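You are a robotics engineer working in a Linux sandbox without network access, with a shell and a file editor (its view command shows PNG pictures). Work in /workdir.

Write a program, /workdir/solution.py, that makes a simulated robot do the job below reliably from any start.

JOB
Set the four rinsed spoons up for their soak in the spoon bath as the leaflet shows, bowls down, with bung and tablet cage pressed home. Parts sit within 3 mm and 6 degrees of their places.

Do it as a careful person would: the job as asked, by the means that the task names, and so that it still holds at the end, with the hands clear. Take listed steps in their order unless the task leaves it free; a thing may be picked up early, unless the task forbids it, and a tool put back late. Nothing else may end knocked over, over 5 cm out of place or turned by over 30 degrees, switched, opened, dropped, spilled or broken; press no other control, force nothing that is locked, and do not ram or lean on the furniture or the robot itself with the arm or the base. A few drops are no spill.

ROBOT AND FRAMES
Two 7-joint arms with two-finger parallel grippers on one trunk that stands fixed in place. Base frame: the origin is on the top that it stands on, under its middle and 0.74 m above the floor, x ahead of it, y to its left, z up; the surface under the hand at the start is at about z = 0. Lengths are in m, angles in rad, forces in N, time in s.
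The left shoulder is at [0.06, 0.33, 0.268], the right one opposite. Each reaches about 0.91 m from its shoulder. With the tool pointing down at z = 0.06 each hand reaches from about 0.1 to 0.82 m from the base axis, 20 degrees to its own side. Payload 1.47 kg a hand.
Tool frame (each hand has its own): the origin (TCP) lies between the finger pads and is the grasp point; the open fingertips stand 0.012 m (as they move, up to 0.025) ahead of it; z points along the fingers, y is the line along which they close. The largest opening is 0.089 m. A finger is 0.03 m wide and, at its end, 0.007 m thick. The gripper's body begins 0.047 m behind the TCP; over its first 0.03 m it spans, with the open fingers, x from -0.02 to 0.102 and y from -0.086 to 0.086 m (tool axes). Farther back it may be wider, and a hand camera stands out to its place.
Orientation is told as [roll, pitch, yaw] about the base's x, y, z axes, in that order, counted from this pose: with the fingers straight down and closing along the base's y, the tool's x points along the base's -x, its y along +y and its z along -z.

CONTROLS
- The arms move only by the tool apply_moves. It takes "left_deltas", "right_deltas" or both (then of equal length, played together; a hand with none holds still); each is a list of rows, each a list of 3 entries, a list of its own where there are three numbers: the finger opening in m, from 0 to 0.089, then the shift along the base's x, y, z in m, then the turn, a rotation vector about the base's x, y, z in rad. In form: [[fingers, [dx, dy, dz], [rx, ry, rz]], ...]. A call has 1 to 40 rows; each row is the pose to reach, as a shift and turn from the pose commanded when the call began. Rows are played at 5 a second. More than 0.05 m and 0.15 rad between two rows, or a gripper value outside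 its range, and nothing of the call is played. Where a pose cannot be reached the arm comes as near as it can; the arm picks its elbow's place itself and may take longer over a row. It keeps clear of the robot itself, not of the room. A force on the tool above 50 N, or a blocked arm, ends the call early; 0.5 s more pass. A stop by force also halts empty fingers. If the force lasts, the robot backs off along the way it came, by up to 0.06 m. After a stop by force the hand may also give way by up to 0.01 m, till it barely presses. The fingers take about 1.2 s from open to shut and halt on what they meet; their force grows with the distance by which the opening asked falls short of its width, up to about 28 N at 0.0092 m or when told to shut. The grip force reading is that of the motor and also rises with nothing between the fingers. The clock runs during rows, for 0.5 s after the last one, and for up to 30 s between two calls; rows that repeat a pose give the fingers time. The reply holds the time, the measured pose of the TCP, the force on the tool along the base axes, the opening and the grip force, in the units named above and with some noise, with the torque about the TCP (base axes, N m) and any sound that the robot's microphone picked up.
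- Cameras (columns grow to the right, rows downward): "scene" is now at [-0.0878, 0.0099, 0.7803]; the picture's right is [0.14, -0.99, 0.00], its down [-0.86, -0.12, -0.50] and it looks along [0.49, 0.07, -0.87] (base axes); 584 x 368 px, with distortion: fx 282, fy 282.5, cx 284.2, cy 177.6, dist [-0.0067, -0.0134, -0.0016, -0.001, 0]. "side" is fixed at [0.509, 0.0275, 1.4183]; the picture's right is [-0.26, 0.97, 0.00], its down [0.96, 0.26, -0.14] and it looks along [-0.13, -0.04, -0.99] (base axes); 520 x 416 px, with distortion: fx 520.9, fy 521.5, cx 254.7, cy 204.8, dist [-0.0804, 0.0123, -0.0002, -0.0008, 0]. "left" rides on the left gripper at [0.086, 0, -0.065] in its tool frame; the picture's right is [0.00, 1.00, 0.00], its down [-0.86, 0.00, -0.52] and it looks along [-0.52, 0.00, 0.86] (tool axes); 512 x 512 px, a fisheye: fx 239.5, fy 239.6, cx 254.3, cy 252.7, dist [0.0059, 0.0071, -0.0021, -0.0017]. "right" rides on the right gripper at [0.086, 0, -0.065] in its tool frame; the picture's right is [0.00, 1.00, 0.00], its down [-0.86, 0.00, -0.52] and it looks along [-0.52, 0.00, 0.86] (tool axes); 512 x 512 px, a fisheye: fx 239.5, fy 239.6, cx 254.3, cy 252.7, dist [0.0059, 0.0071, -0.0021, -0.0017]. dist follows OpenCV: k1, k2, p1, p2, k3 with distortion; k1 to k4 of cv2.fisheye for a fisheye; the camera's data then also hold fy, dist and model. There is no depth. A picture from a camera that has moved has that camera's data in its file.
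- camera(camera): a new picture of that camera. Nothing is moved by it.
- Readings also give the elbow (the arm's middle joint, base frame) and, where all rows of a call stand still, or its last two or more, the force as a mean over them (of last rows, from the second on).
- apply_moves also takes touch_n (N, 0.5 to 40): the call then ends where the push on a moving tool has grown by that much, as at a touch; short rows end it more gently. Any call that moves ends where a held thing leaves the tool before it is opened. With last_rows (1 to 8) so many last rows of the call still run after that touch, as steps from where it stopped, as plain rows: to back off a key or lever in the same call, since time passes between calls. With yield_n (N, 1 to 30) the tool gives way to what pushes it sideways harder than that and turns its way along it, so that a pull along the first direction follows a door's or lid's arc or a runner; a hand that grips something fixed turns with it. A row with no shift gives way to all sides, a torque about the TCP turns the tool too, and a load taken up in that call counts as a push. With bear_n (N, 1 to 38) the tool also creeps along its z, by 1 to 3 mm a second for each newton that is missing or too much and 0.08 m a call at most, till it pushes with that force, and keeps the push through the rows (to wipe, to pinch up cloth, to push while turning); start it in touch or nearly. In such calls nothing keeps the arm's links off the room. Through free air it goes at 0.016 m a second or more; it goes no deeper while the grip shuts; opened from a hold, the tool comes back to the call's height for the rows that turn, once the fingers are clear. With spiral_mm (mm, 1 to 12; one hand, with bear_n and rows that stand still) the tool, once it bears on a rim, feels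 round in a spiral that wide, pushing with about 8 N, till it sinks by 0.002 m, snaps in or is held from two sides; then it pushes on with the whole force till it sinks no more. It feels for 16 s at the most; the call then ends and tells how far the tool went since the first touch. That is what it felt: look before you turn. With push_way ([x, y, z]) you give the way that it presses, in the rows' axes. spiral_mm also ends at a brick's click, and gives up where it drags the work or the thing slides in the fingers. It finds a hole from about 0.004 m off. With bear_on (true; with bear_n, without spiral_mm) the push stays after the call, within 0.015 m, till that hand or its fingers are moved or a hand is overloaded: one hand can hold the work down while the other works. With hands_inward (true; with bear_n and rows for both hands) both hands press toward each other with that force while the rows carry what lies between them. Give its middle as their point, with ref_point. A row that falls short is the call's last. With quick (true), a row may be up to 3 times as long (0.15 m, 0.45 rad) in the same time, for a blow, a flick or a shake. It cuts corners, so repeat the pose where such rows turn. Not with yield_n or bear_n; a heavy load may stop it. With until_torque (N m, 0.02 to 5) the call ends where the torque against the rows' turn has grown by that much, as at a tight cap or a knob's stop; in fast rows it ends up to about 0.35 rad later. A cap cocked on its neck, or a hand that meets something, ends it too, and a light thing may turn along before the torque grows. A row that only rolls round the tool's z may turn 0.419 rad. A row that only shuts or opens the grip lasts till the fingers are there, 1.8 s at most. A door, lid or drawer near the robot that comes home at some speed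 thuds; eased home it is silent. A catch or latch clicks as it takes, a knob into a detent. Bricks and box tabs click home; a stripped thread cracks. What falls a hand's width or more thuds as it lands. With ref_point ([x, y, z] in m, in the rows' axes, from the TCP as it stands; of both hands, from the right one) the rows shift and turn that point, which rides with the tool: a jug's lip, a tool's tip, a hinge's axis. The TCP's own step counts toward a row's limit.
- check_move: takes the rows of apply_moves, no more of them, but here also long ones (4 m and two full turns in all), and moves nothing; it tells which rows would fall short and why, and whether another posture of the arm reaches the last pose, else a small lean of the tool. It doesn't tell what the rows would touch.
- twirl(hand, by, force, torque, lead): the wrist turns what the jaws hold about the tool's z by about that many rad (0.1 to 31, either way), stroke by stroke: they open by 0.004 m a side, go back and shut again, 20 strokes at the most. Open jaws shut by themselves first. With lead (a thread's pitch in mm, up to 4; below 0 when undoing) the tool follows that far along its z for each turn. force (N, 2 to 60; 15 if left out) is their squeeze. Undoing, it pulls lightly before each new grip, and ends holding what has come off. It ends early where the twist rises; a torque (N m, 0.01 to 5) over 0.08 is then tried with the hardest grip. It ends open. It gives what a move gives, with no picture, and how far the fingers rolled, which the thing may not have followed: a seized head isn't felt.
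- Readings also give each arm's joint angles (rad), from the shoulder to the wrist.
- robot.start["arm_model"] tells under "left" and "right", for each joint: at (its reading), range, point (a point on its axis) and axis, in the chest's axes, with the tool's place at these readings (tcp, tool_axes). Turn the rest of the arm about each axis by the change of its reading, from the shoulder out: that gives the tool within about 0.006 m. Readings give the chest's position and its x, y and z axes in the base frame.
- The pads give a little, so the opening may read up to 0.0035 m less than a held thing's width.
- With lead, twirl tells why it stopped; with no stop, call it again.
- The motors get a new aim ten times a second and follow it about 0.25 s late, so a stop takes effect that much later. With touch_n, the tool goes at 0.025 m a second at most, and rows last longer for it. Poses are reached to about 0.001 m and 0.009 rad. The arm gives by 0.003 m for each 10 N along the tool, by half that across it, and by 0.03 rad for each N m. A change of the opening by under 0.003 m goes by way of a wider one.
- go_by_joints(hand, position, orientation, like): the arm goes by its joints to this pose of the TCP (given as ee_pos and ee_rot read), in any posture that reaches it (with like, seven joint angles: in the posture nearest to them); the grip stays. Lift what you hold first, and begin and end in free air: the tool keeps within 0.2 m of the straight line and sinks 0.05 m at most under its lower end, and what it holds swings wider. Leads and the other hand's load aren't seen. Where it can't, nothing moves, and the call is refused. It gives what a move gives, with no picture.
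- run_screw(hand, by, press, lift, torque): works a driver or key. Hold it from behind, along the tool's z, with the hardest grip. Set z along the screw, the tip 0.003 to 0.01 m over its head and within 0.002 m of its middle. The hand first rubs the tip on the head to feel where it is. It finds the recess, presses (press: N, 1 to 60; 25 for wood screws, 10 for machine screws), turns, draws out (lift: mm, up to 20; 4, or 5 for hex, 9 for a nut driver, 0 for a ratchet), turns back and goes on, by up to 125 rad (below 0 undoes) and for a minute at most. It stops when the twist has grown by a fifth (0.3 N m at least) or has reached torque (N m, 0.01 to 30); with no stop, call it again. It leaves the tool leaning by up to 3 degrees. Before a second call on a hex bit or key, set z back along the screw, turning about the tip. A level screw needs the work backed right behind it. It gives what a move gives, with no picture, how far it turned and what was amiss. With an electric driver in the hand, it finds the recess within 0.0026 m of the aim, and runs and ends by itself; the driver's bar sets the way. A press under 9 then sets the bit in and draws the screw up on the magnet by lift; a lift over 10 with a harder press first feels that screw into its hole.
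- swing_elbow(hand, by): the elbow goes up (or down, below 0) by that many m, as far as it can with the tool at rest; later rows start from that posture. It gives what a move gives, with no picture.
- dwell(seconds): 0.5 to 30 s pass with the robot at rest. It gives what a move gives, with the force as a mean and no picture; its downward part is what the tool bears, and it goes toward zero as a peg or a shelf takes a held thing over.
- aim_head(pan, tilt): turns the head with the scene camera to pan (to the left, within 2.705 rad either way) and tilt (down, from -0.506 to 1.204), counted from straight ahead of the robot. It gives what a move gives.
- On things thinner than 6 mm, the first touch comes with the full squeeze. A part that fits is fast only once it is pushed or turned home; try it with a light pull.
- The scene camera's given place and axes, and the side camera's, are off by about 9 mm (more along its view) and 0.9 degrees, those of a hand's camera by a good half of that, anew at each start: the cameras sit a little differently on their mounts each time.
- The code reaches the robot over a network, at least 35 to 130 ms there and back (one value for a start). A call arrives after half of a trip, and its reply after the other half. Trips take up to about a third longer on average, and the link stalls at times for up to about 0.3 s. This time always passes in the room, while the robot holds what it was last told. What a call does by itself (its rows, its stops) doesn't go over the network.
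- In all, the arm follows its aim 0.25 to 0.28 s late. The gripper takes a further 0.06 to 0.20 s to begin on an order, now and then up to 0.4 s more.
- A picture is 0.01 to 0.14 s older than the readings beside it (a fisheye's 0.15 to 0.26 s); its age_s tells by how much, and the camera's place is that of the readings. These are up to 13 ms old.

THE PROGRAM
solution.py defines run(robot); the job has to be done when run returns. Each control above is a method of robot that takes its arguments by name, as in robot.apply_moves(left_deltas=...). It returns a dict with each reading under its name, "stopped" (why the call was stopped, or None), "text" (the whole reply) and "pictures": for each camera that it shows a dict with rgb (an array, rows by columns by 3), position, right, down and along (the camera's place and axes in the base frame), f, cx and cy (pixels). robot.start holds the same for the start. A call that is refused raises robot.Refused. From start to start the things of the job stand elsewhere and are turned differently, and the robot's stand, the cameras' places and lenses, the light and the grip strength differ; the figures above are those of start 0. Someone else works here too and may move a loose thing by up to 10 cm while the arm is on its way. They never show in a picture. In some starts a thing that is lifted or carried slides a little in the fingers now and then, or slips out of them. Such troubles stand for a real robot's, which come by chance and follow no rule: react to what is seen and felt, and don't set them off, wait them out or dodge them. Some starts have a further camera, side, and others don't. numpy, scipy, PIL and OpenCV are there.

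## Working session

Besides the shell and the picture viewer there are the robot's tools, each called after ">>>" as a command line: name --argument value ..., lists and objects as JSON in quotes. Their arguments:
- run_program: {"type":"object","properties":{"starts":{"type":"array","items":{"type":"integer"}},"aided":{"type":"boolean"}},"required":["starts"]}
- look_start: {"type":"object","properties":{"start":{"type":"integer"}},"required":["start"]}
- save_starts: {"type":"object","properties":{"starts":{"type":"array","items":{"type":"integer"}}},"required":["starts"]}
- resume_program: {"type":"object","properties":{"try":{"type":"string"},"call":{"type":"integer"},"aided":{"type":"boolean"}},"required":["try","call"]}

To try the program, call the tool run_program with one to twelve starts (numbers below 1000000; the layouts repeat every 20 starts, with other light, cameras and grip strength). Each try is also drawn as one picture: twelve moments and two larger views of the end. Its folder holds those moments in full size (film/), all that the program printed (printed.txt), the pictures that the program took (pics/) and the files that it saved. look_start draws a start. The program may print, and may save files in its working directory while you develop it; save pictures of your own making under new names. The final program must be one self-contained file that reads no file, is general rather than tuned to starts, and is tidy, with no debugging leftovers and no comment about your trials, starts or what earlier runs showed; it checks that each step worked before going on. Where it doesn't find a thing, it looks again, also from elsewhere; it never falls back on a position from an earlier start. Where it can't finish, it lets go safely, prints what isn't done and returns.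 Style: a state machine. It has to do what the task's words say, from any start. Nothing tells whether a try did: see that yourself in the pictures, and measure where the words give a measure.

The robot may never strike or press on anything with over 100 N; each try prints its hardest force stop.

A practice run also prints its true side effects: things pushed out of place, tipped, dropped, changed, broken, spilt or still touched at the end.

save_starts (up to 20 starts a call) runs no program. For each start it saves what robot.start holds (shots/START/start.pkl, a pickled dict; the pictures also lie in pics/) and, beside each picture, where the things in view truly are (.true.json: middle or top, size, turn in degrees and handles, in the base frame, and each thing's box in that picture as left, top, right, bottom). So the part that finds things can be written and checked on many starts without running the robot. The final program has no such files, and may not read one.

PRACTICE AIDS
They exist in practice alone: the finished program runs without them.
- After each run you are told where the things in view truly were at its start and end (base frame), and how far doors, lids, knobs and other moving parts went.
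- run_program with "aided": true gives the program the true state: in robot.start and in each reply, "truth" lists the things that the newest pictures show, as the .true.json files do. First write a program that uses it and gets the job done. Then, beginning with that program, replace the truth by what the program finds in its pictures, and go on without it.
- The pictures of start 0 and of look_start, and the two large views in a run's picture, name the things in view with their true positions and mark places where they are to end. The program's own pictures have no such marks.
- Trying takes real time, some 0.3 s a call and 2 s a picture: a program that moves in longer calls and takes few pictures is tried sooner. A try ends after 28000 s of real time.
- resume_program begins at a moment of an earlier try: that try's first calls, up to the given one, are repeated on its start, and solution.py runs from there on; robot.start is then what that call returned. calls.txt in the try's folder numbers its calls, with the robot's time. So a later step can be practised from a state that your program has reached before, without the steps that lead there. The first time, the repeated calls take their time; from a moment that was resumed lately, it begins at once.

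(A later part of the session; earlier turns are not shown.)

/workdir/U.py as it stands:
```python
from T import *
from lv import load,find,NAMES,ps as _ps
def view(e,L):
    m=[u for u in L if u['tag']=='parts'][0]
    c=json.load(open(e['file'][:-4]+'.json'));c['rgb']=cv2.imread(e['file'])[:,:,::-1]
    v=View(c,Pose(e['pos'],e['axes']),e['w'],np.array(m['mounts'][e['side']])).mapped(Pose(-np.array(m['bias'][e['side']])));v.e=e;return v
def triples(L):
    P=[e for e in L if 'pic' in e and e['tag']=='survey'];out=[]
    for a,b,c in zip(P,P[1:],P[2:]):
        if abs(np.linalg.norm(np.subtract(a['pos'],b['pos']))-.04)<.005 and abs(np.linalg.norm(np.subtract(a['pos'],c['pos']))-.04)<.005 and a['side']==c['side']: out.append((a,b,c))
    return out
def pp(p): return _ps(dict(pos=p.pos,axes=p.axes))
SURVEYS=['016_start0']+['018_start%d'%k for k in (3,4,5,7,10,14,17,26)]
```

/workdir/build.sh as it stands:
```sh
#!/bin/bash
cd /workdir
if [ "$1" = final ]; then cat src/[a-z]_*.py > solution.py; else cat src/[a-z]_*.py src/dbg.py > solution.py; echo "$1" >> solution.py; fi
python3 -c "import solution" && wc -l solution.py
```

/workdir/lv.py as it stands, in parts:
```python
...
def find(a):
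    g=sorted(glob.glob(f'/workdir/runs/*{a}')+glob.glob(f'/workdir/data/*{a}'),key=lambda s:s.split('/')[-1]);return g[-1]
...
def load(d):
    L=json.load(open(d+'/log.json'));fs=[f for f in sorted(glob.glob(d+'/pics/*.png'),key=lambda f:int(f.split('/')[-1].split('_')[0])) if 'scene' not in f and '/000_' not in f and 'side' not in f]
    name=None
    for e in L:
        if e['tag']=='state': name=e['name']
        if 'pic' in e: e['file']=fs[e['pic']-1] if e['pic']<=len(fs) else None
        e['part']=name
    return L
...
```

```bash
cd /workdir && head -230 src/h_job.py
```

```text
# ---------------------------------------------------------------- the job

# Eye, twist and pitch of the left hand's camera; the right hand mirrors them.
STATIONS = [([0.38, 0.40, 0.37], -1.6, 0.45), ([0.28, 0.24, 0.35], 0.0, 0.4), ([0.44, 0.22, 0.36], 1.6, 0.45), ([0.30, 0.02, 0.34], -0.9, 0.3)]
# Twist, distance, height and pitch of the views round the bath.
BATH_VIEWS = [(-2.14, 0.07, 0.20, 0.0), (-0.74, 0.0, 0.24, 0.45), (0.76, 0.07, 0.19, 0.0), (2.06, 0.02, 0.22, 0.3)]
SEARCH_PLACES = [np.array([x, y, 0]) for x in (0.25, 0.5) for y in (-0.38, -0.13, 0.13, 0.38)]
HOVER, MOST_TRIES = 0.085, 30
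# Offsets in mm across the fingers, tried in turn when a round part catches on the way down.
SEARCH = (0, 0, 1.2, -1.2, 2.4, -2.4)


class GiveUp(Exception):
    pass


class Job:
    """The state machine: each state is a method that returns the next one."""

    def __init__(self, robot):
        self.arms = [Arm(robot, side) for side in ("left", "right")]
        self.table = Table(self.arms)
        self.part = self.grasp = self.taking = self.held = self.seat = None
        self.views, self.surveys, self.unsure = [], 0, False

    @property
    def arm(self):
        return self.grasp.arm

    def run(self):
        state = self.survey
        while state:
            try:
                state = state()
            except (GiveUp, self.arms[0].robot.Refused) as trouble:
                print(f"Stopped: {trouble}.")
                state = self.stop if state not in (self.stop, self.finish) else None

    # ---- moving about

    def other(self, arm):
        return self.arms[arm is self.arms[0]]

    def use(self, arm):
        """Takes the other arm out of the way."""
        self.other(arm).park()
        return arm

    def holding(self):
        return self.held is not None and abs(self.arm.width - self.grasp.width) < min(4 * MM, self.grasp.width / 2)

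    def travel(self, arm, goal):
        """Takes the tool to the goal, over whatever is in the way; returns whether it got there."""
        load = self.held(some(self.part.shape.points, 80)) if self.held else np.zeros((1, 3))
        for stops in first(routes(arm, goal, self.table.obstacles(self.part), load), 6):
            if arm.can_follow(stops):
                return all(arm.at(stop) or arm.move(stop, 0.025 if self.held else 0.04) for stop in stops)
        arm.rise()
        return any(arm.swing(backed(goal, height)) and arm.can_follow([goal]) for height in (HIGH, 0.2)) and arm.move(goal)

    def look_from(self, options):
        """Views from the best of the (cost, (arm, poses)) options that can be reached."""
        obstacles = self.table.obstacles(self.part)
        options = cheapest(options, lambda option: crowding(min(clearance(pose, WIDE, obstacles) for pose in option[1]) - 15 * MM),
                           lambda option: option[0].posture(option[1][0])[0] / 4, limit=8)
        for _, (arm, poses) in first(options, 8):
            arm.grip = WIDE
            if self.use(arm).can_reach(poses[0]) and self.travel(arm, poses[0]):
                return [arm.look() for pose in poses if arm.at(pose) or arm.move(pose, rest=1)]
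        return []

    def look_down(self, place, side_on=False):
        """Three views from over the place, a few centimetres apart."""
        options = []
        for arm, twist, height, inward in itertools.product(self.arms, (0, -1.3, 1.3), (0.24, 0.33), (0, 0.07, 0.14)):
            eye = (place + inward * unit(MIDDLE - place)) * [1, 1, 0] + height * Z
            eye += 0.03 * heading(arm.facing(eye) + twist * arm.outward)
            poses = [arm.viewpoint(eye, twist, 0.45) + 0.035 * heading(angle) for angle in (np.pi, -1.05, 1.05)]
            options.append((4 * (height + inward) + np.linalg.norm(eye - arm.shoulder) + 0.5 * (side_on != bool(twist)), (arm, poses)))
        return self.look_from(options)

    def look_round(self, place):
        """Slanting views of the place from three sides."""
        views, facing = [], min(self.arms, key=lambda arm: np.linalg.norm(arm.tool.pos - place)).facing(place)
        for side in (-2.0, 0, 2.0):
            options = []
            for arm, swerve, height, away in itertools.product(self.arms, (0, -0.35, 0.35, -0.7, 0.7), (0.17, 0.21, 0.27), (0.17, 0.12, 0.07)):
                axes = tool_axes(facing + side + swerve)
                eye = place * [1, 1, 0] + away * axes[:, 0] + height * Z
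                cost = abs(swerve) + 8 * (height - away) + 2 * np.linalg.norm(arm.tool.pos - place)
                options.append((cost, (arm, [Pose(eye - axes @ CAMERA_PLACE, axes)])))
            views += self.look_from(options)
        return views

    def plan(self):
        """The cheapest grasp on the part for which the robot itself leaves room."""
        part = self.part

        def hindrance(grasp):
            arm, tool = self.use(grasp.arm), part.pose * grasp.hold
            if not (arm.can_reach(tool) and arm.can_reach(tool.back(STANDBY))):
                return np.inf
            seats = list(first(self.table.seats(part, grasp), 4 * grasp.upright))
            return DETOUR * (bool(seats) and not any(arm.can_reach(seat * grasp.hold) for _, seat in seats))

        best = (np.inf, None)
        for cost, grasp in first(self.table.grasps(part, self.arms), 150):
            if cost >= best[0]:
                break
            best = min(best, (cost + hindrance(grasp), grasp), key=lambda option: option[0])
        if best[1] is None:
            raise GiveUp(f"no way to take hold of the {part.name}")
        return best[1]

    def take_hold(self, grasp):
        """Brings the fingers round the part and shuts them; returns its pose in the tool's frame if they have it."""
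        arm, tool = grasp.arm, self.part.pose * grasp.hold
        arm.move(tool.back(0.045))
        arm.move(tool, 0.004, touch_n=4)
        if not (arm.reply["stopped"] or arm.at(tool, MM)) and arm.at(tool, 4 * MM):
            arm.move(arm.aim + (tool.pos - arm.tool.pos), touch_n=4)
        if not arm.at(tool, 6 * MM, 0.06) or (~tool)(arm.tool.pos)[2] < -3.5 * MM:
            return None
        if arm.reply["stopped"]:
            arm.move(arm.aim.back(1.2 * MM))
        arm.fingers(0.0)
        arm.play([arm.aim])
        fits = abs(arm.width - grasp.width) < min(4 * MM, grasp.width / 2)
        if not fits and (grasp.upright or arm.width < 1.2 * MM):
            arm.fingers(grasp.opening)
            return None
        grasp.width, grasp.sure = arm.width, fits or self.part.round
        held = ~grasp.hold + (~arm.tool)(tool.pos) * [1, 0, 1]
        return held if self.part.round else squared(held, grasp.width)

    def lift(self):
        """Raises the held part clear of the bath's rim."""
        aim = self.arm.aim
        rise = max(0, HOVER - (aim * self.held)(self.part.shape.points)[:, 2].min())
        self.arm.move(aim + rise * Z if self.table.in_bath(aim) else backed(aim, aim.pos[2] + rise), 0.015)

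    def set_down(self):
        """Stands the held part on the open table, as upright as the hold allows; returns whether it did."""
        arm = self.arm
        self.lift()
        for _, tool in first(self.table.free_places(self.part, self.grasp, self.held), 8):
            if self.holding() and arm.can_reach(tool) and self.travel(arm, tool + HOVER * Z) and self.holding():
                if arm.move(tool + 0.02 * Z, 0.008, touch_n=4):
                    arm.move(tool + -2 * MM * Z, 0.0015, touch_n=3)
                self.let_go(self.grasp.width + 2 * RELEASE_GAP)
                return True
        return False

    def let_go(self, opening):
        """Eases off, opens the fingers that far and draws them out."""
        arm = self.arm
        self.part.pose, self.held, arm.grip = arm.tool * self.held, None, opening
        arm.play([arm.aim + 0.3 * MM * max(0, arm.force[2]) * Z] * 4)
        arm.move(arm.aim + (0.14 - arm.aim.pos[2]) * Z if self.table.in_bath(arm.aim) else backed(arm.aim, 0.14), 0.015)

    def over_seat(self, height):
        """The tool's pose with the held part over its seat and the part's foot at that height."""
        seat = self.table.bath * self.seat
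        return seat * ~self.held + (height - seat.pos[2]) * Z

    # ---- the states

    def survey(self):
        """Both hands look over the table: camera mounts, bath, parts and clutter."""
        self.surveys += 1
        if self.surveys > 3:
            raise GiveUp("the bath was not found")
        table, overview, clouds = self.table, [], []
        for arm in self.arms:
            self.use(arm)
            arm.mount, arm.bias, triples = np.zeros(6), np.zeros(3), []
            for eye, twist, pitch in STATIONS:
                station = arm.viewpoint(np.array(eye) * [1, arm.outward, 1], twist + 0.3 * (self.surveys - 1), pitch)
                if arm.swing(station):
                    triples.append([arm.look()])
                    for shift in (0.04 * X, -0.04 * arm.outward * Y):
                        arm.move(station + shift)
                        triples[-1].append(arm.look())
            views = [triple[0] for triple in triples]
            guess, _ = max((find_bath([view], (0.1, -0.25), (0.55, 0.25), rough=True) for view in views),
                           key=lambda found: found[1], default=(None, 0))
            if guess is None:
                return self.survey
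            for twist, distance, height, pitch in BATH_VIEWS:
                eye = guess.pos * [1, 1, 0] - distance * heading(arm.facing(guess.pos) + twist * arm.outward) + height * Z
                if arm.swing(arm.viewpoint(eye, twist, pitch)):
                    views.append(arm.look())
            arm.park()
            bath, score = calibrate(views, guess)
            if score < 0.5:
                return self.survey
            arm.bias = bath.pos[2] * Z
            arm.take(arm.reply)
            table.bath = bath + -arm.bias
            triples = [[view.mapped(Pose(-arm.bias)) for view in triple] for triple in triples]
            overview += [triple[0] for triple in triples]
            clouds += [relief([ahead, start, aside]) for start, ahead, aside in triples]
        chart, table.overview = Chart(overview, *TABLE), overview
        for part in sorted(table.parts, key=lambda part: -part.typical):
            found = table.sightings(part, chart, overview)
            if found and found[0].quality > 0.55:
                table.note(part, found[0])
        table.note_clutter(clouds)
        return self.choose

    def choose(self):
        """Takes up whatever lies loose in the bath, or else the first part that is not yet in its place."""
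        if self.unsure:
            return self.inspect
        waiting = self.table.waiting()
        if not waiting:
            return self.finish
        self.part = [waiting[0], *(part for part in waiting if part.pose and self.table.in_bath(part.pose))][-1]
        self.part.tries += 1
        if self.part.tries > MOST_TRIES:
            raise GiveUp(f"the {self.part.name} would not go into its place")
        return self.reach if self.part.pose else self.find

    def find(self):
        """Looks for the part again: round where it was last, then all over the table."""
        part, table, best = self.part, self.table, Sighting(None, True, 0)
        last = (part.pose or table.bath).pos
        for number, place in enumerate([last, last, *sorted(SEARCH_PLACES, key=lambda place: np.linalg.norm(place - last))]):
```

```bash
cd /workdir && tail -n +231 src/h_job.py
```

```text
            views = self.look_down(place, side_on=number == 1)
            found = table.sightings(part, Chart(views, place - 0.2, place + 0.2), views) if views else []
            if found and found[0].quality > 0.35:
                views += self.look_round(found[0].pose(part.shape.middle))
                better = table.judged(part, found[:10], views)[0]
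                if better.quality > best.quality:
                    best, self.views = better, views
            if best.quality > 0.55:
                break
        if best.quality < 0.3:
            raise GiveUp(f"the {part.name} was not found")
        table.note(part, best)
        return self.choose

    def reach(self):
        """Brings the open fingers over the part and measures it from two distances."""
        part, table = self.part, self.table
        self.grasp, planned = self.plan(), part.pose
        arm, views = self.use(self.arm), [] if part.level else list(self.views)
        arm.grip = self.grasp.opening
        part.failed.append((arm, planned * self.grasp.hold))
        if not self.travel(arm, (planned * self.grasp.hold).back(STANDBY)):
            return self.choose
        for back in (STANDBY, 0.05):
            if back < STANDBY and not arm.move((part.pose * self.grasp.hold).back(back), 0.005, touch_n=5):
                return self.withdraw
            views.append(arm.look())
            pose, score = refine(part, part.pose, views, LEVEL if part.level else LOOSE, table.screens(part))
            if score < 0.22 * part.trust(part.pose):
                return self.withdraw
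            self.grasp, part.pose = followed(self.grasp, part, pose, table.floor(pose)), pose
        return self.grip

    def grip(self):
        """Takes the part between the fingers."""
        part = self.part
        self.held = self.take_hold(self.grasp)
        if not self.held:
            return self.withdraw
        # Only flat on the table is it plain which way up a fallen spoon lies.
        doubtful = part.shape is SPOON and part.gripped and self.grasp.upright and not (part.level and part.pose.pos[2] < 5 * MM)
        part.failed, part.doubts, part.gripped = part.failed[:-1], [], True
        if doubtful or not self.grasp.sure or part is not self.table.waiting()[0]:
            return self.put_back
        return self.carry if self.grasp.upright else self.offer

    def withdraw(self):
        """Draws the empty fingers back from a part that does not lie as it seemed."""
        self.part.doubts.append(self.part.pose)
        self.unsure |= self.table.in_bath(self.part.pose)
        self.arm.move(backed(self.arm.aim, 0.14), 0.015)
        return self.find

    def offer(self):
        """Holds a fallen part out so that the other hand can take it the right way up."""
        part, table, giver, taker = self.part, self.table, self.arm, self.other(self.arm)
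        giving, obstacles = replace(self.grasp, hold=~self.held), table.obstacles(part)
        options = [(cost, replace(grasp, arm=taker)) for cost, grasp in first(takings(part, giving), 12)]
        self.lift()
        if not (options and self.holding() and giver.rise() and giver.straighten() and taker.straighten()):
            taker.park()
            return self.put_back
        for _, self.taking in first(cheapest(options, lambda grasp: table.seating_cost(part, grasp)), 3):
            taker.grip = self.taking.opening
            for _, pose in first(meetings(part, giving, self.taking, obstacles), 12):
                taken = pose * self.taking.hold
                way = [taken.back(STANDBY) + ASIDE * taker.outward * Y, taken.back(STANDBY), taken]
                if self.holding() and taker.can_follow(way) and giver.follow([pose * giving.hold], 0.025):
                    if self.holding() and taker.can_follow(way) and taker.follow(way[:2]):
                        return self.take_over
                    taker.straighten()
                    giver.straighten()
        taker.park()
        return self.put_back

    def take_over(self):
        """The other hand measures the offered part and takes it; the empty hand makes way."""
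        part, giving, taker = self.part, self.grasp, self.taking.arm
        closing = np.abs(self.held.axes[1])
        views = [self.arm.look()]
        part.pose = self.arm.tool * self.held
        for back in (STANDBY, 0.05):
            taker.move((part.pose * self.taking.hold).back(back), 0.005, touch_n=5)
            views.append(taker.look())
            pose, score = refine(part, part.pose, views, np.r_[(4 - 3 * closing) * MM, 0.015 + 0.06 * closing], reaches=(12, 7, 4, 2.5, 1.5))
            part.pose = pose if score > 0.2 else part.pose
        held, empty = self.take_hold(self.taking) if self.holding() else None, self.taking
        if held:
            self.grasp, self.held, empty = self.taking, held, giving
        empty.arm.fingers(empty.opening)
        empty.arm.move(empty.arm.aim.back(0.08), 0.01)
        empty.arm.park(ASIDE)
        if self.holding():
            self.arm.straighten()
        return self.carry if held and self.holding() and part.shape is not CAGE else self.put_back

    def carry(self):
        """Lifts the part and brings it over its seat."""
        arm, hold = self.arm, ~self.held
        self.part.tries += 1
        self.lift()
        for _, seat in first(self.table.seats(self.part, replace(self.grasp, hold=hold)), 4):
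            self.seat = ~self.table.bath * seat
            if self.holding() and arm.can_reach(seat * hold) and self.travel(arm, self.over_seat(HOVER)):
                return self.align if self.part.tries < MOST_TRIES else self.put_back
        return self.put_back

    def align(self):
        """Measures the bath, and the part in the fingers, from two heights."""
        arm, part, views = self.arm, self.part, []
        for height in (HOVER, part.hover + 8 * MM):
            if not arm.at(self.over_seat(height)):
                arm.move(self.over_seat(height), 0.015, rest=1)
            views.append(arm.look())
            if not self.holding():
                return self.dropped
            if not self.table.track_bath(views[-1:], self.table.screens(part) + [(part.shape, arm.tool * self.held)]):
                return self.put_back
            if not arm.at(self.over_seat(height), 0.02, 0.3):
                return self.carry
        self.held = held_pose(part, self.held, views)
        return self.feel if part.spans_bath else self.insert

    def feel(self):
        """Dips one end of a comb or the bar under the rim, feels for the wall with it, and levels the part from there."""
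        arm, seat = self.arm, self.table.bath * self.seat
        end = (1 if (~self.held).pos[0] > 0 else -1) * (-1) ** self.part.misses

        def dipped(gap, height=0.044, tilt=0.1):
            corner = Pose([end * (HALF_BATH - gap), 0, height - seat.pos[2]], turn(end * tilt * Y))
            return seat * corner * Pose(-end * HALF_LENGTH * X) * ~self.held

        if not (arm.move(dipped(8 * MM, 0.062), rest=1) and arm.move(dipped(8 * MM), 0.003, touch_n=3)):
            return self.missed
        arm.move(dipped(-4 * MM), 0.001, touch_n=2)
        self.held = self.held * Pose((dipped(0.8 * MM).pos - arm.tool.pos) @ seat.axes * X)
        arm.move(dipped(1.5 * MM))
        return self.insert if arm.move(dipped(MM, 0.04, 0), 0.0012, touch_n=5) else self.missed

    def insert(self):
        """Lowers the part into its seat, and presses it home if it is one that snaps in."""
        arm, part = self.arm, self.part
        aside = heading(tool_yaw(arm.aim.axes)) * SEARCH[part.misses % len(SEARCH)] * MM * part.round
        goal, heard = self.table.bath * self.seat * ~self.held + aside, ""
        if not part.spans_bath:
            arm.move(self.over_seat(part.hover) + aside, rest=1)
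        for _ in range(5):
            before = arm.tool.pos[2]
            arm.move(goal + 3 * MM * Z, 0.003, touch_n=4)
            heard += str(arm.reply.get("heard"))
            rubs = before - arm.tool.pos[2] > 1.5 * MM and part.hover - 9 * MM > (arm.tool * self.held).pos[2]
            if not (arm.reply["stopped"] and rubs and self.holding()):
                break
        if arm.at(goal, 9 * MM) and "snap" not in heard:
            arm.move(goal + -7 * MM * Z, 0.0012, touch_n=14 if part.snaps else 3)
            heard += str(arm.reply.get("heard"))
        home = "snap" in heard if part.snaps else arm.tool.pos[2] - goal.pos[2] < (2.5 if part.round else 8) * MM
        return self.release if home and self.holding() else self.missed

    def missed(self):
        """The part caught on something: tries again, and after a few tries grips it anew."""
        self.part.misses += 1
        return self.carry if self.holding() and self.part.misses % len(SEARCH) else self.put_back

    def release(self):
        """Lets go of the seated part and checks it by sight."""
        part, table, arm = self.part, self.table, self.arm
        self.let_go(self.grasp.width + RELEASE_GAP)
        arm.grip = 0.06
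        arm.move(arm.aim + 0.02 * Z)
        views = [arm.look()]
        table.track_bath(views, table.screens(None))
        table.check(part, views)
        self.unsure = part.seated and len(table.waiting()) < 2
        return self.choose

    def inspect(self):
        """Looks whether the parts that lie loose in their seats are still there."""
        table, self.unsure = self.table, False
        tablet, cage, bar = (next(part for part in table.parts if part.shape is shape) for shape in (TABLET, CAGE, BAR))
        loose = [part for part in table.parts if part.seated and (part.shape in (SPOON, BAR) or part is tablet and not cage.seated)]
        views = self.look_down(table.bath.pos) if loose else []
        if views and table.track_bath(views, table.screens(None)):
            for part in loose:
                table.check(part, views)
            bar.seated &= not table.waiting()
        return self.choose

    def put_back(self):
        """Sets the held part down, to grip it anew."""
        if not (self.holding() and self.set_down()):
            if self.holding():
                raise GiveUp(f"no room to set the {self.part.name} down")
            return self.dropped
        if self.part.misses and self.grasp.upright:
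            self.part.doubts.append(self.part.pose)
        return self.find

    def dropped(self):
        """The part has left the fingers: notes where, and looks for it."""
        self.part.pose, self.held, self.unsure = self.arm.tool * self.held, None, True
        return self.find

    def stop(self):
        """Lets go safely of whatever is still held."""
        if self.holding() and not self.set_down() and self.holding():
            self.arm.move(self.arm.aim + -self.arm.aim.pos[2] * Z, 0.004, touch_n=3)
            self.let_go(self.grasp.opening)
        return self.finish

    def finish(self):
        """Takes both hands clear and tells how things stand."""
        waiting = ", ".join(part.name for part in self.table.waiting())
        print(f"Not in place: {waiting}." if waiting else "Done: all parts are in the bath.")
        for arm in self.arms:
            arm.park()


def run(robot):
    Job(robot).run()
```

```bash
cd /workdir && cp -r runs/021_* data/ 2>/dev/null; ls data | tail -12; cat seq.py; cat q.py; cat W.py; cat lv.py; cat fs.py
```

```text
020_start5
020_start7
021_start1
021_start14
021_start17
021_start19
021_start3
021_start7
021_start8
021_start9
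check.json
check2.json
"""seq.py run part : truth and plan sequence of one part"""
from lv import *
L=load(find(sys.argv[1]));name=sys.argv[2];last=None;out=[]
for e in L:
    if e['part']!=name: continue
    t=e['tag']
    if 'pic' in e:
        for u in e['truth']:
            if u['name']==NAMES[name]:
                s=f"T{mm(u['centre']).astype(int).tolist()}y{u['yaw']:.0f}t{u['tilt']}"
                if s!=last and ('brown' not in name): out.append(s)
                last=s
    elif t=='state' and e['state'] not in('choose','inspect','reach'): out.append(e['state']+(f"@{e['n']}" if e['state'] in('find','carry','put_back') else ''))
    elif t=='plan':
        a=np.array(e['tool']['axes']);out.append(f"\n plan({e['side'][0]}{'' if e['upright'] else ' P'} p{np.arcsin(a[2,0]):.1f} w{e['width']*1000:.0f} g{e['gap']*1000:.0f})")
    elif t=='judged' and e['found'] and e['views']>3: out.append(f"q{e['found'][0][0]:.2f}/t{tilt(e['found'][0][1]):.0f}")
    elif t=='call' and e['last'] and e['last'][0]==0 and e['last'][1]==[0,0,0] and (not out or out[-1]=='grip'): out.append(f"w{e['w']*1000:.1f}")
    elif t=='giveup': out.append('GIVEUP '+e['why'])
print(' '.join(out))
from lv import *
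import re,io,contextlib
for a in sys.argv[1:]:
    b=io.StringIO()
    with contextlib.redirect_stdout(b): brief(load(find(a)))
    print('#',a)
    for l in b.getvalue().split('\n'):
        if not l or l.startswith('None@0: survey') and len(l)<16: continue
        m=re.fullmatch(r'.*@\d+: reach\(\w p-?0.0 x-?\d+ g\d+\) \S+ \S+ grip carry align\[([^]]*)\] (?:feel )?insert( <snap>)? release (\S+)( finish)?',l)
        if m and np.abs(np.array(m[1].split(),float)).max()<2 and float(m[3])>.3: continue
        print(l[:520])
from U import *
from fake import Fake
def world(d,n=None):
    """Job with the table as it was at the last find/inspect/reach state up to call n"""
    dd=find(d);L=load(dd);m=[u for u in L if u['tag']=='parts'][0]
    j=Job(Fake('data/012_start4',int(d.split('start')[1])%20));T=j.table
    z=np.load(dd+'/clutter.npz');T.clutter=z['clutter'].astype(float);T.fixtures=z['fixtures'].astype(float);T.bath=Pose(**m['bath'])
    for p in T.parts:
        q=m['poses'][p.name];p.origin=p.pose=q and Pose(**q)
    T.overview=[view(t[0],L) for t in triples(L)]
    S=[e for e in L if e['tag']=='state' and 'poses' in e and n is not None and e['n']<=n]
    if S:
        e=S[-1];T.bath=Pose(**e['bath'])
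        for p in T.parts:
            q=e['poses'][p.name];p.pose=q and Pose(**q);p.seated=p.name in e['seated']
            if p.name==e['name']: j.part=p;p.level=e['level']
    return j,T,L
"""log viewer: lv.py dir [from_n to_n] ; brief by default"""
import sys,json,glob,numpy as np,cv2
np.set_printoptions(linewidth=200,suppress=True,precision=1)
NAMES={'bung':'drain bung','tablet':'sterilising tablet','tablet cage':'tablet cage','blue comb':'blue comb','white comb':'white comb','white spoon':'white dosing spoon','first brown spoon':'brown dosing spoon','second brown spoon':'brown dosing spoon','red spoon':'red dosing spoon','weight bar':'steel weight bar'}
def find(a):
    g=sorted(glob.glob(f'/workdir/runs/*{a}')+glob.glob(f'/workdir/data/*{a}'),key=lambda s:s.split('/')[-1]);return g[-1]
def mm(v): return np.array(v)*1000
def yaw(p): a=np.array(p['axes']);return np.degrees(np.arctan2(a[1,0],a[0,0]))
def tilt(p): return np.degrees(np.arccos(min(1,np.array(p['axes'])[2,2])))
def ps(p): return 'None' if not p else f"{mm(p['pos'])} y{yaw(p):.1f} t{tilt(p):.1f}"
def load(d):
    L=json.load(open(d+'/log.json'));fs=[f for f in sorted(glob.glob(d+'/pics/*.png'),key=lambda f:int(f.split('/')[-1].split('_')[0])) if 'scene' not in f and '/000_' not in f and 'side' not in f]
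    name=None
    for e in L:
        if e['tag']=='state': name=e['name']
        if 'pic' in e: e['file']=fs[e['pic']-1] if e['pic']<=len(fs) else None
        e['part']=name
    return L
def brief(L):
    line='';cur=0
    for e in L:
        t=e['tag']
        if t=='state':
            if e['name']!=cur and e['state']!='choose':
                print(line);cur=e['name'];line=f"{cur}@{e['n']}:"
            if e['state']!='choose': line+=' '+e['state']
        elif t=='plan':
            a=np.array(e['tool']['axes']);line+=f"({e['side'][0]}{'' if e.get('upright',1) else ' PINCH'} p{np.arcsin(a[2,0]):.1f} x{e['hold']['pos'][0]*1000:.0f} g{e['gap']*1000:.0f})"
        elif t=='held_pose':
            dd=mm(e['best']['pos'])-mm(e['held']['pos']);line+=f"{dd}"
        elif t=='judged' and cur: line+=f" q{e['found'][0][0]:.2f}/t{tilt(e['found'][0][1]):.0f}" if e['found'] else ' q-'
        elif t=='giveup': line+=' GIVEUP'
        elif t=='refine': line+=f" {e['score']:.2f}"
        elif t=='call' and e['stop'] and 'touch_n' not in e['opt']: line+=f" !{e['n']}:{str(e['stop'])[:25]}"
        elif t=='call' and e['heard']: line+=f" <{str(e['heard'])[:14]}>"
        elif t=='refused': line+=f" refused{e['n']}"
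        elif t=='track_bath' and not e['ok']: line+=' nobath'
    print(line)
def full(L,a,b):
    n=0
    for e in L:
        n=e.get('n',n);t=e['tag']
        if not a<=n<=b: continue
        if 'pic' in e:
            ts=[u for u in e['truth'] if u['name'] in(NAMES.get(e['part']),'spoon bath')]
            print(n,'pic',e['pic'],e['side'][0],*[f"| {u['name'][:9]} {mm(u['centre'])} y{u['yaw']} t{u['tilt']} f{u['foot_top_z'][0]*1000:.0f}" for u in ts])
        elif t=='state': print(n,'==',e['state'],e['name'],ps(e['pose']) if e['state'] in('reach','grip','find','choose') else '')
        elif t=='call': print(n,e['call'][:5],e['side'][0],f"t{e['t']:.0f}",mm(e['pos']),np.round(e['rot'],2).tolist(),f"w{e['w']*1000:.1f}",np.array(e['F']),*[x for x in(e['opt'],e['stop'] and str(e['stop'])[:30],e['heard']) if x],*[x[:90] for x in e['text'] if x and 'short' in x])
        elif t=='check': print(n,'check',e['text'][:70].replace('\n',' '))
        elif t=='refused': print(n,'refused',e['why'][:100])
        elif t=='refine': print('   refine',e['name'],ps(e['pose']),f"{e['score']:.2f}")
        elif t=='track_bath': print('   bath',e['ok'],ps(e['bath']))
        elif t=='held_pose': print('   held',mm(e['held']['pos']),mm(e['best']['pos']))
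        elif t=='plan': print('   plan',e['side'],mm(e['tool']['pos']),mm(e['hold']['pos']),f"gap {e['gap']*1000:.0f}")
        elif t=='judged': print('   sight',e['name'],*[f"| {q:.2f} {ps(p)}" for q,p,*_ in e['found'][:3]])
        elif t not in('cpu','parts'): print('  ',t,{k:v for k,v in e.items() if k not in('tag','part','poses')})
if __name__=='__main__':
    L=load(find(sys.argv[1]))
    full(L,int(sys.argv[2]),int(sys.argv[3])) if len(sys.argv)>2 else brief(L)
from lv import *
for a in sys.argv[1:]:
    L=load(find(a));st=None;print('#',a)
    for e in L:
        if e['tag']=='state': st=e['state']
        if e['tag']=='call' and e['stop'] and 'INJ' not in str(e['stop']) and ("row's line" not in str(e['stop'])) and not ('touch_n' in e['opt'] and np.linalg.norm(e['F'])<20):
            print(e['n'],e['part'],st,e['call'][:5],e['side'][0],mm(e['pos']),np.round(e['rot'],2).tolist(),f"w{e['w']*1000:.0f}",np.array(e['F']),e['opt'],str(e['stop'])[:90])
```

```bash
cd /workdir && python3 seq.py 021_start8 "tablet cage" | cut -c1-220 | head -80
```

```text
 plan(l p0.0 w36 g34) T[542, 312, 9]y167t0 grip w36.5 carry@185 put_back@191 dropped find@191 T[391, 201, 18]y148t90 q0.56/t91 
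 plan(l P p0.0 w37 g-3) grip withdraw find@251 q0.51/t91 q0.46/t91 q0.33/t90 q0.47/t91 q0.41/t90 
 plan(r P p-0.0 w37 g-3) grip withdraw find@495 q0.37/t90 q0.50/t91 q0.42/t91 q0.40/t90 
 plan(l P p-0.2 w37 g-4) grip withdraw find@720 q0.35/t90 q0.30/t90 q0.37/t91 
 plan(l P p-0.2 w37 g-4) grip withdraw find@928 q0.36/t90 q0.30/t90 
 plan(r P p-0.0 w37 g-3) grip withdraw find@1117 GIVEUP the tablet cage was not found
```

```bash
cd /workdir && python3 lv.py 021_start8 191 260 | grep -v check | cut -c1-230 | tail -50; for r in 14 17 1; do echo "## $r"; python3 seq.py 021_start$r bung | cut -c1-260; python3 seq.py 021_start$r "tablet cage" | cut -c1-260; done
```

```text
202 pic 46 r | spoon bat [220.  14.  26.] y-71.0 t0 f0 | tablet ca [391. 201.  18.] y148.0 t90 f-4
203 apply r t270 [341.8 148.6 145. ] [0.0, 0.45, -2.11] w88.8 [-0.2 -0.1  0.1]
205 pic 47 r | spoon bat [220.  14.  26.] y-71.0 t0 f0 | tablet ca [391. 201.  18.] y148.0 t90 f-4
   sight tablet cage | 0.57 [387.3 193.7  18.4] y147.6 t90.8 | 0.28 [396.6 208.4  18.3] y-32.5 t90.0 | 0.14 [393.5 202.5   7.6] y-39.6 t26.3
208 apply r t280 [439.6 130.8 144.9] [-0.0, 0.0, 2.15] w88.8 [ 0.2 -0.5  1. ]
209 apply r t281 [439.6 129.6 104.3] [-0.0, 0.0, 2.15] w88.8 [-0.4 -0.3  0.3]
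211 pic 48 r | spoon bat [220.  14.  26.] y-71.0 t0 f0 | tablet ca [391. 201.  18.] y148.0 t90 f-4
214 apply r t283 [438.3 129.9 147.6] [-0.0, 0.0, 2.15] w88.8 [ 0.1  0.4 -0.4]
215 apply r t287 [437.  272.8 144. ] [0.0, -0.0, -2.13] w88.8 [0.5 0.7 1.1]
216 apply r t288 [435.3 273.2 103.5] [0.0, -0.0, -2.13] w88.8 [ 0.5 -0.5  0.1]
218 pic 49 r | spoon bat [220.  14.  26.] y-71.0 t0 f0 | tablet ca [391. 201.  18.] y148.0 t90 f-4
221 apply r t294 [308.  211.5 105.8] [-0.0, 0.0, -0.12] w88.8 [-0.1 -0.3  0. ]
223 pic 50 r | spoon bat [220.  14.  26.] y-71.0 t0 f0 | tablet ca [391. 201.  18.] y148.0 t90 f-4
   sight tablet cage | 0.56 [387.2 193.6  19. ] y147.9 t90.7 | 0.26 [396.4 208.3  18.8] y-32.1 t90.1 | 0.14 [390.9 200.1  26.5] y60.4 t174.2
223 == choose tablet cage [387.2 193.6  19. ] y147.9 t90.7
223 == inspect tablet cage 
226 apply r t298 [306.5 212.9 147.6] [0.0, 0.0, -0.12] w88.8 [-0.7  0.3  0.2]
227 apply r t303 [213.8 -60.  144. ] [0.0, 0.45, -2.17] w88.8 [0.5 0.  0.5]
228 apply r t304 [212.4 -59.  145.5] [0.0, 0.45, -2.17] w88.8 [ 0.3  0.4 -0.5]
230 pic 51 r | spoon bat [220.  14.  26.] y-71.0 t0 f0 | tablet ca [391. 201.  18.] y148.0 t90 f-4
231 apply r t306 [264.3 -88.6 143.2] [-0.0, 0.45, -2.17] w88.8 [ 1.  -0.4 -0.2]
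233 pic 52 r | spoon bat [220.  14.  26.] y-71.0 t0 f0 | tablet ca [391. 201.  18.] y148.0 t90 f-4
234 apply r t309 [263.2 -26.2 144.6] [0.0, 0.45, -2.17] w88.8 [-0.9 -0.2  0.1]
236 pic 53 r | spoon bat [220.  14.  26.] y-71.0 t0 f0 | tablet ca [391. 201.  18.] y148.0 t90 f-4
   bath True [220.9  14.2  -0.2] y-71.2 t0.1
   refine tablet [191.1  54.1   5.5] y-26.2 t0.1 0.53
236 == choose tablet cage [387.2 193.6  19. ] y147.9 t90.7
236 == reach tablet cage [387.2 193.6  19. ] y147.9 t90.7
237 apply r t312 [233.5 -74.9 279.2] [-0.0, 0.45, -2.17] w88.8 [ 0.   0.4 -0.2]
238 go_by r t316 [ 300.2 -500.   361. ] [-0.0, 0.0, -1.9] w88.8 [-0.6 -0.1  0.6]
   plan left [388.3 195.1  34.9] [-0.1 15.9  1.7] gap -3
242 apply l t321 [389.2 195.7 216.9] [-0.0, -0.0, -2.13] w44.5 [ 0.8  0.4 -0.2]
243 apply l t322 [387.8 194.  140.8] [-0.0, -0.0, -2.13] w44.5 [-0.1 -0.8  0.9]
245 pic 54 l | spoon bat [220.  14.  26.] y-71.0 t0 f0 | tablet ca [391. 201.  18.] y148.0 t90 f-4
   refine tablet cage [387.1 193.6  19. ] y148.0 t90.6 0.62
246 apply l t327 [387.9 195.8  84.6] [0.0, -0.0, -2.13] w44.5 [ 0.3  0.3 -0.2] {'touch_n': 5}
248 pic 55 l | spoon bat [220.  14.  26.] y-71.0 t0 f0 | tablet ca [391. 201.  18.] y148.0 t90 f-4
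   refine tablet cage [386.6 193.6  20.1] y148.4 t90.5 0.61
248 == grip tablet cage [386.6 193.6  20.1] y148.4 t90.5
249 apply l t329 [386.6 195.8  81.7] [0.0, -0.0, -2.13] w44.5 [-0.4 -0.3  0.4]
250 apply l t331 [389.2 195.8  59.2] [-0.0, -0.0, -2.13] w44.5 [ 1.1 -0.2  2.8] {'touch_n': 4} stopped in row 9 (left hand): 
250 == withdraw tablet cage 
251 apply l t333 [388.  195.7 138.7] [0.01, 0.0, -2.12] w44.5 [ 0.3  0.2 -1. ]
251 == find tablet cage [386.6 193.6  20.1] y148.4 t90.5
252 apply l t335 [385.5 196.2 279.3] [0.01, 0.0, -2.12] w44.5 [-0.2  0.  -0.4]
253 go_by l t338 [299.6 500.1 359.2] [-0.0, 0.0, 1.9] w44.5 [-0.4 -0.2  0.2]
256 apply r t342 [293.9  96.7 219.5] [-0.0, 0.45, -2.13] w88.8 [-0.4  0.9 -0.7]
257 apply r t344 [308.4 127.4 145.7] [-0.0, 0.45, -2.13] w88.8 [-0.1  0.8  0.1]
259 pic 56 r | spoon bat [220.  14.  26.] y-71.0 t0 f0 | tablet ca [391. 201.  18.] y148.0 t90 f-4
260 apply r t346 [360.8  95.9 143.8] [-0.0, 0.45, -2.13] w88.8 [-0.1  0.4  0. ]
## 14

 plan(r p0.0 w16 g25) T[476, -146, 8]y3t0 grip w15.7 carry@116 put_back@121 dropped find@121 T[379, -94, 8]y-59t180 q0.45/t175 q0.54/t175 q0.53/t173 q0.25/t179 q0.31/t179 q0.24/t180 
 plan(r P p0.2 w27 g-9) grip withdraw find@382 q0.29/t174 q0.30/t19 q0.45/t176 q0.27/t179 q0.29/t179 q0.25/t179 
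 plan(l P p-0.0 w27 g-8) grip withdraw find@646 q0.28/t22 q0.30/t0 q0.43/t18 q0.22/t180 q0.29/t179 q0.25/t179 
 plan(r P p0.2 w26 g-7) grip withdraw find@906 q0.35/t0 q0.40/t0 q0.44/t175 q0.26/t179 q0.31/t180 q0.24/t180 GIVEUP no way to take hold of the bung

 plan(l p0.0 w36 g26) T[397, 361, 9]y-56t0 grip w36.4 carry@1204 put_back@1209 dropped find@1209 T[400, 256, 9]y163t180 q0.56/t180 
 plan(l P p-0.0 w37 g-0) grip w36.0 offer take_over T[361, 1, 330]y179t93 put_back@1305 find@1314 T[482, -180, 9]y-131t0 q1.29/t0 
 plan(r p0.0 w36 g23) grip w36.7 carry@1365 align T[330, 94, 94]y-93t0 T[329, 94, 45]y-93t0 insert release T[329, 95, 15]y-92t0
## 17
find@101 T[194, -128, 8]y107t0 q1.20/t0 
 plan(r p-0.2 w16 g0) grip withdraw find@147 q0.62/t0 
 plan(l p0.2 w16 g0) grip withdraw find@200 q0.50/t0 q0.53/t0 q0.48/t0 
 plan(l p-0.2 w16 g0) grip withdraw find@424 q0.44/t168 q0.42/t168 q0.47/t173 
 plan(r P p0.2 w27 g-0) grip withdraw find@649 q0.40/t0 q0.38/t0 q0.39/t0 
 plan(l p0.2 w16 g-0) grip w15.6 carry@880 put_back@885 dropped find@885 T[185, -105, 8]y112t0 q0.96/t0 
 plan(l p0.0 w16 g6) grip w15.6 carry@942 align T[276, -18, 94]y115t1 T[277, -17, 46]y115t1 insert release T[277, -17, 15]y115t0

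 plan(l p0.0 w36 g18) T[474, 195, 9]y-163t0 withdraw find@1004 q1.01/t0 
 plan(l p0.0 w36 g18) grip w36.0 carry@1058 put_back@1063 dropped find@1063 T[473, 194, 9]y-163t0 q1.34/t0 
 plan(l p0.0 w36 g18) grip w36.2 carry@1125 align T[246, 79, 93]y-89t0 T[248, 79, 47]y-89t0 insert release T[246, 79, 15]y-89t0
## 1

 plan(r p0.0 w16 g21) T[465, -321, 8]y30t0 grip w15.7 carry@116 put_back@118 dropped find@118 T[466, -279, 10]y-19t121 q0.47/t116 q0.41/t118 q0.41/t120 q1.03/t122 
 plan(r P p-0.2 w27 g5) grip w26.9 offer put_back@282 find@292 T[564, 271, 8]y135t0 q0.83/t0 
 plan(l p0.0 w16 g30) grip w15.8 carry@359 align T[270, -29, 93]y76t1 T[270, -30, 47]y76t1 insert release T[269, -29, 15]y76t0

 plan(l p0.0 w36 g27) T[486, -81, 9]y-166t0 grip w36.7 carry@423 put_back@428 dropped find@428 T[433, -133, 9]y-167t0 q1.43/t0 
 plan(r p0.0 w36 g19) grip w36.1 carry@490 align T[177, -70, 94]y-170t0 T[176, -68, 47]y-170t0 insert release T[176, -69, 15]y-170t0
```

```bash
cd /workdir && cat mont.py; cat U.py | head -40; python3 - <<'E'
from lv import *
L=load(find('021_start8'));fs=[e['file'] for e in L if e.get('pic') in(48,50,54,55)]
im=[cv2.imread(f) for f in fs];cv2.imwrite('pics/a.png',np.vstack([np.hstack(im[:2]),np.hstack(im[2:])]))
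L=load(find('021_start14'));ps_=[e for e in L if 'pic' in e and 121<e['n']<385];print([(e['pic'],e['n'],e['tag']) for e in ps_])
im=[cv2.imread(e['file']) for e in (ps_[3],ps_[4],ps_[-2],ps_[-1])];cv2.imwrite('pics/b.png',np.vstack([np.hstack(im[:2]),np.hstack(im[2:])]))
E
```

```text
import cv2,numpy as np,sys
def mont(files,out,cols,scale=1.0,labels=None):
    ims=[cv2.imread(f) if isinstance(f,str) else f for f in files]
    ims=[cv2.resize(i,None,fx=scale,fy=scale,interpolation=cv2.INTER_CUBIC if scale>1 else cv2.INTER_AREA) for i in ims]
    h=max(i.shape[0] for i in ims);w=max(i.shape[1] for i in ims)
    rows=(len(ims)+cols-1)//cols
    M=np.zeros((rows*h,cols*w,3),np.uint8)
    for k,i in enumerate(ims):
        r,c=divmod(k,cols);M[r*h:r*h+i.shape[0],c*w:c*w+i.shape[1]]=i
        if labels: cv2.putText(M,str(labels[k]),(c*w+4,r*h+18),0,0.6,(0,255,255),2)
    cv2.imwrite(out,M)
def enh(i,p=99.7):
    i=cv2.imread(i) if isinstance(i,str) else i
    return (255*np.clip(i/np.percentile(i,p),0,1)**0.8).astype(np.uint8)
def grid(im,res,c0,sg=(1,-1),step=0.01,col=(0,0,255),lab=1):
    h,w=im.shape[:2];o=im.copy()
    for ax,n in ((0,w),(1,h)):
        lo,hi=sorted((c0[ax]-n/2*res,c0[ax]+n/2*res))
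        for k in range(int(np.ceil(lo/step)),int(hi/step)+1):
            q=int(round(n/2+sg[ax]*(k*step-c0[ax])/res))
            cv2.line(o,(q,0) if ax==0 else (0,q),(q,h) if ax==0 else (w,q),col,1)
            if k%lab==0: cv2.putText(im,f'{k*step*1000:.0f}',(q+1,12) if ax==0 else (1,q-2),0,0.4,(0,255,255),1)
    return cv2.addWeighted(im,0.7,o,0.3,0)
from T import *
from lv import load,find,NAMES,ps as _ps
def view(e,L):
    m=[u for u in L if u['tag']=='parts'][0]
    c=json.load(open(e['file'][:-4]+'.json'));c['rgb']=cv2.imread(e['file'])[:,:,::-1]
    v=View(c,Pose(e['pos'],e['axes']),e['w'],np.array(m['mounts'][e['side']])).mapped(Pose(-np.array(m['bias'][e['side']])));v.e=e;return v
def triples(L):
    P=[e for e in L if 'pic' in e and e['tag']=='survey'];out=[]
    for a,b,c in zip(P,P[1:],P[2:]):
        if abs(np.linalg.norm(np.subtract(a['pos'],b['pos']))-.04)<.005 and abs(np.linalg.norm(np.subtract(a['pos'],c['pos']))-.04)<.005 and a['side']==c['side']: out.append((a,b,c))
    return out
def pp(p): return _ps(dict(pos=p.pos,axes=p.axes))
SURVEYS=['016_start0']+['018_start%d'%k for k in (3,4,5,7,10,14,17,26)]
[(35, 129, 'find'), (36, 132, 'find'), (37, 135, 'find'), (38, 141, 'find'), (39, 146, 'find'), (40, 151, 'find'), (41, 159, 'find'), (42, 162, 'find'), (43, 165, 'find'), (44, 178, 'find'), (45, 185, 'find'), (46, 191, 'find'), (47, 197, 'find'), (48, 200, 'find'), (49, 203, 'find'), (50, 209, 'find'), (51, 215, 'find'), (52, 221, 'find'), (53, 227, 'find'), (54, 230, 'find'), (55, 233, 'find'), (56, 246, 'find'), (57, 251, 'find'), (58, 256, 'find'), (59, 264, 'find'), (60, 267, 'find'), (61, 270, 'find'), (62, 276, 'find'), (63, 281, 'find'), (64, 286, 'find'), (65, 299, 'find'), (66, 302, 'find'), (67, 305, 'find'), (68, 311, 'find'), (69, 316, 'find'),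 (70, 321, 'find'), (71, 328, 'find'), (72, 331, 'find'), (73, 334, 'find'), (74, 342, 'find'), (75, 346, 'find'), (76, 354, 'find'), (77, 357, 'find'), (78, 360, 'find'), (79, 365, 'find'), (80, 368, 'find'), (81, 376, 'reach'), (82, 379, 'reach')]
```

View /workdir/pics/a.png

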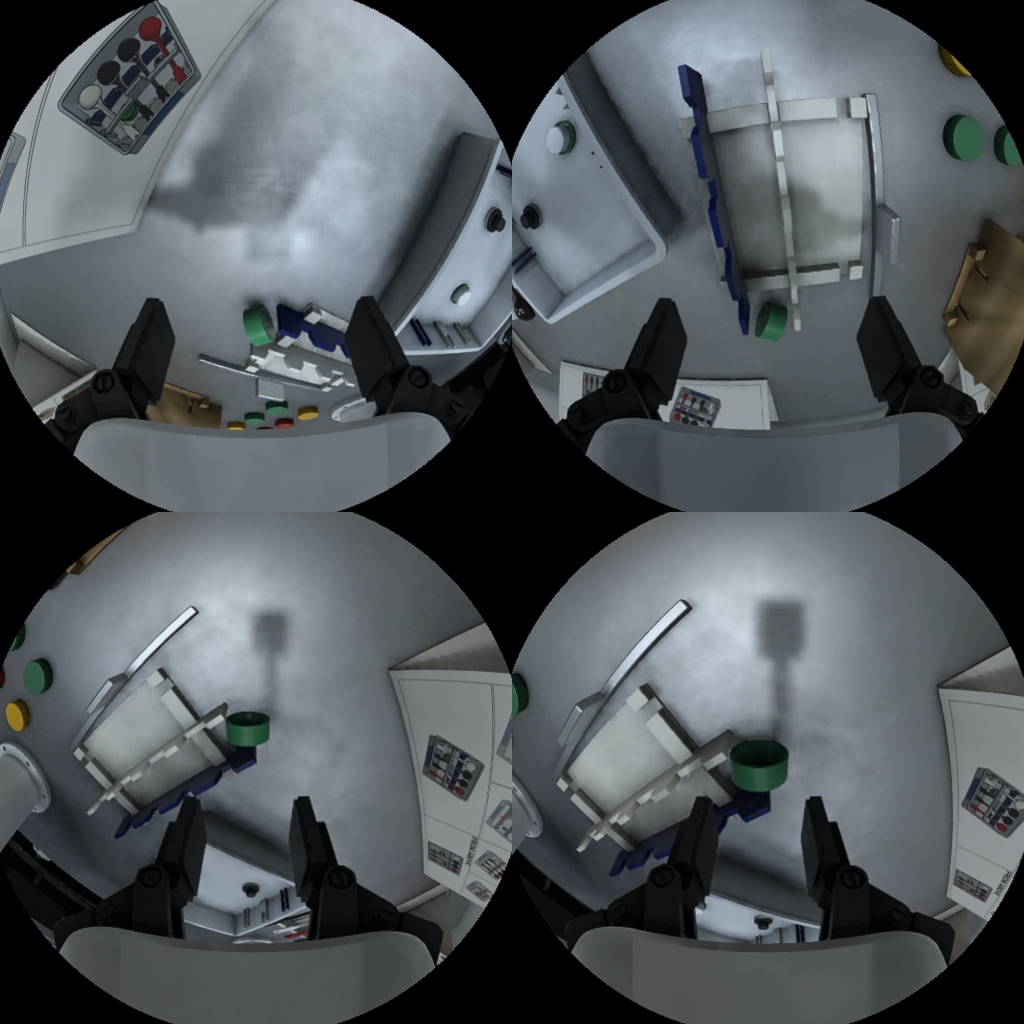

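View /workdir/pics/b.png

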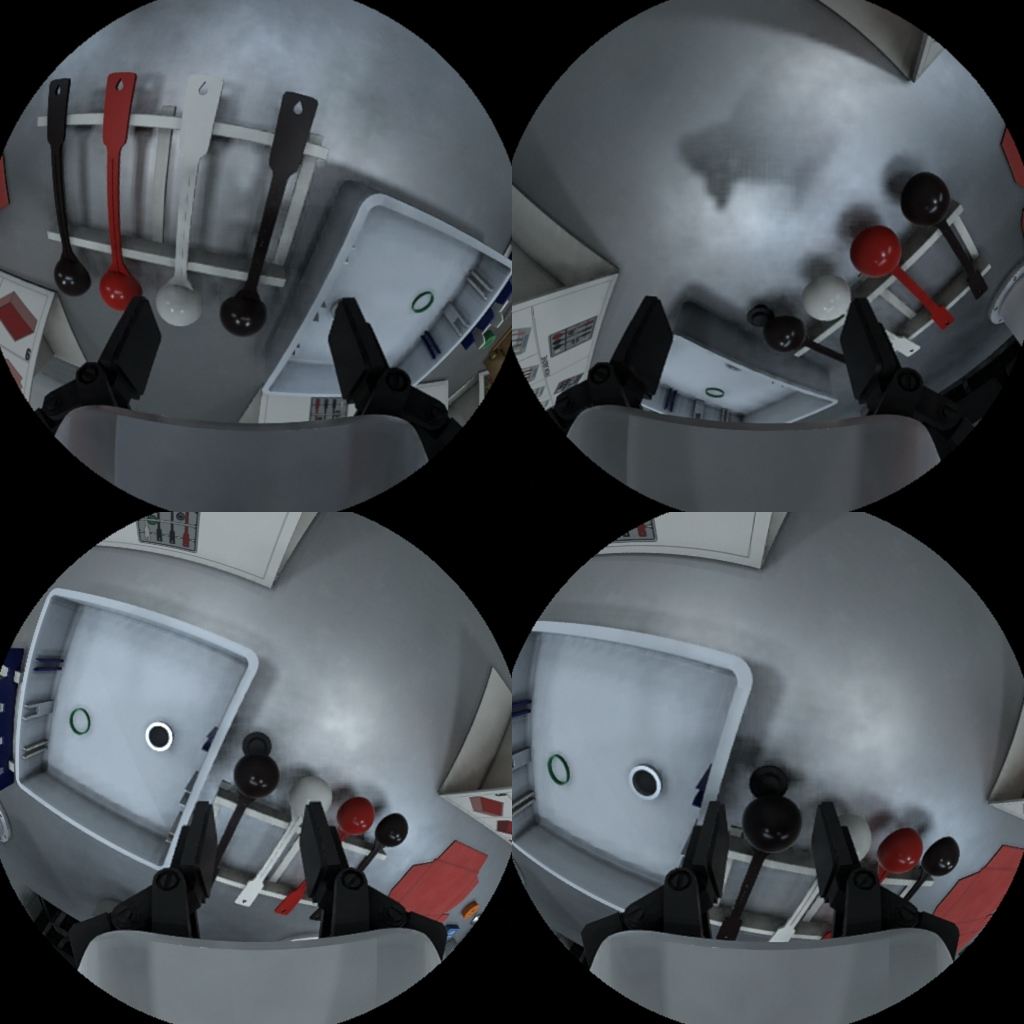

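```bash
cd /workdir && ./build.sh && tail -2 solution.py
```

```text
1735 solution.py
INJECT, COUNT, SEED, SKIP, UNTIL = [], 0, 0, False, None
```

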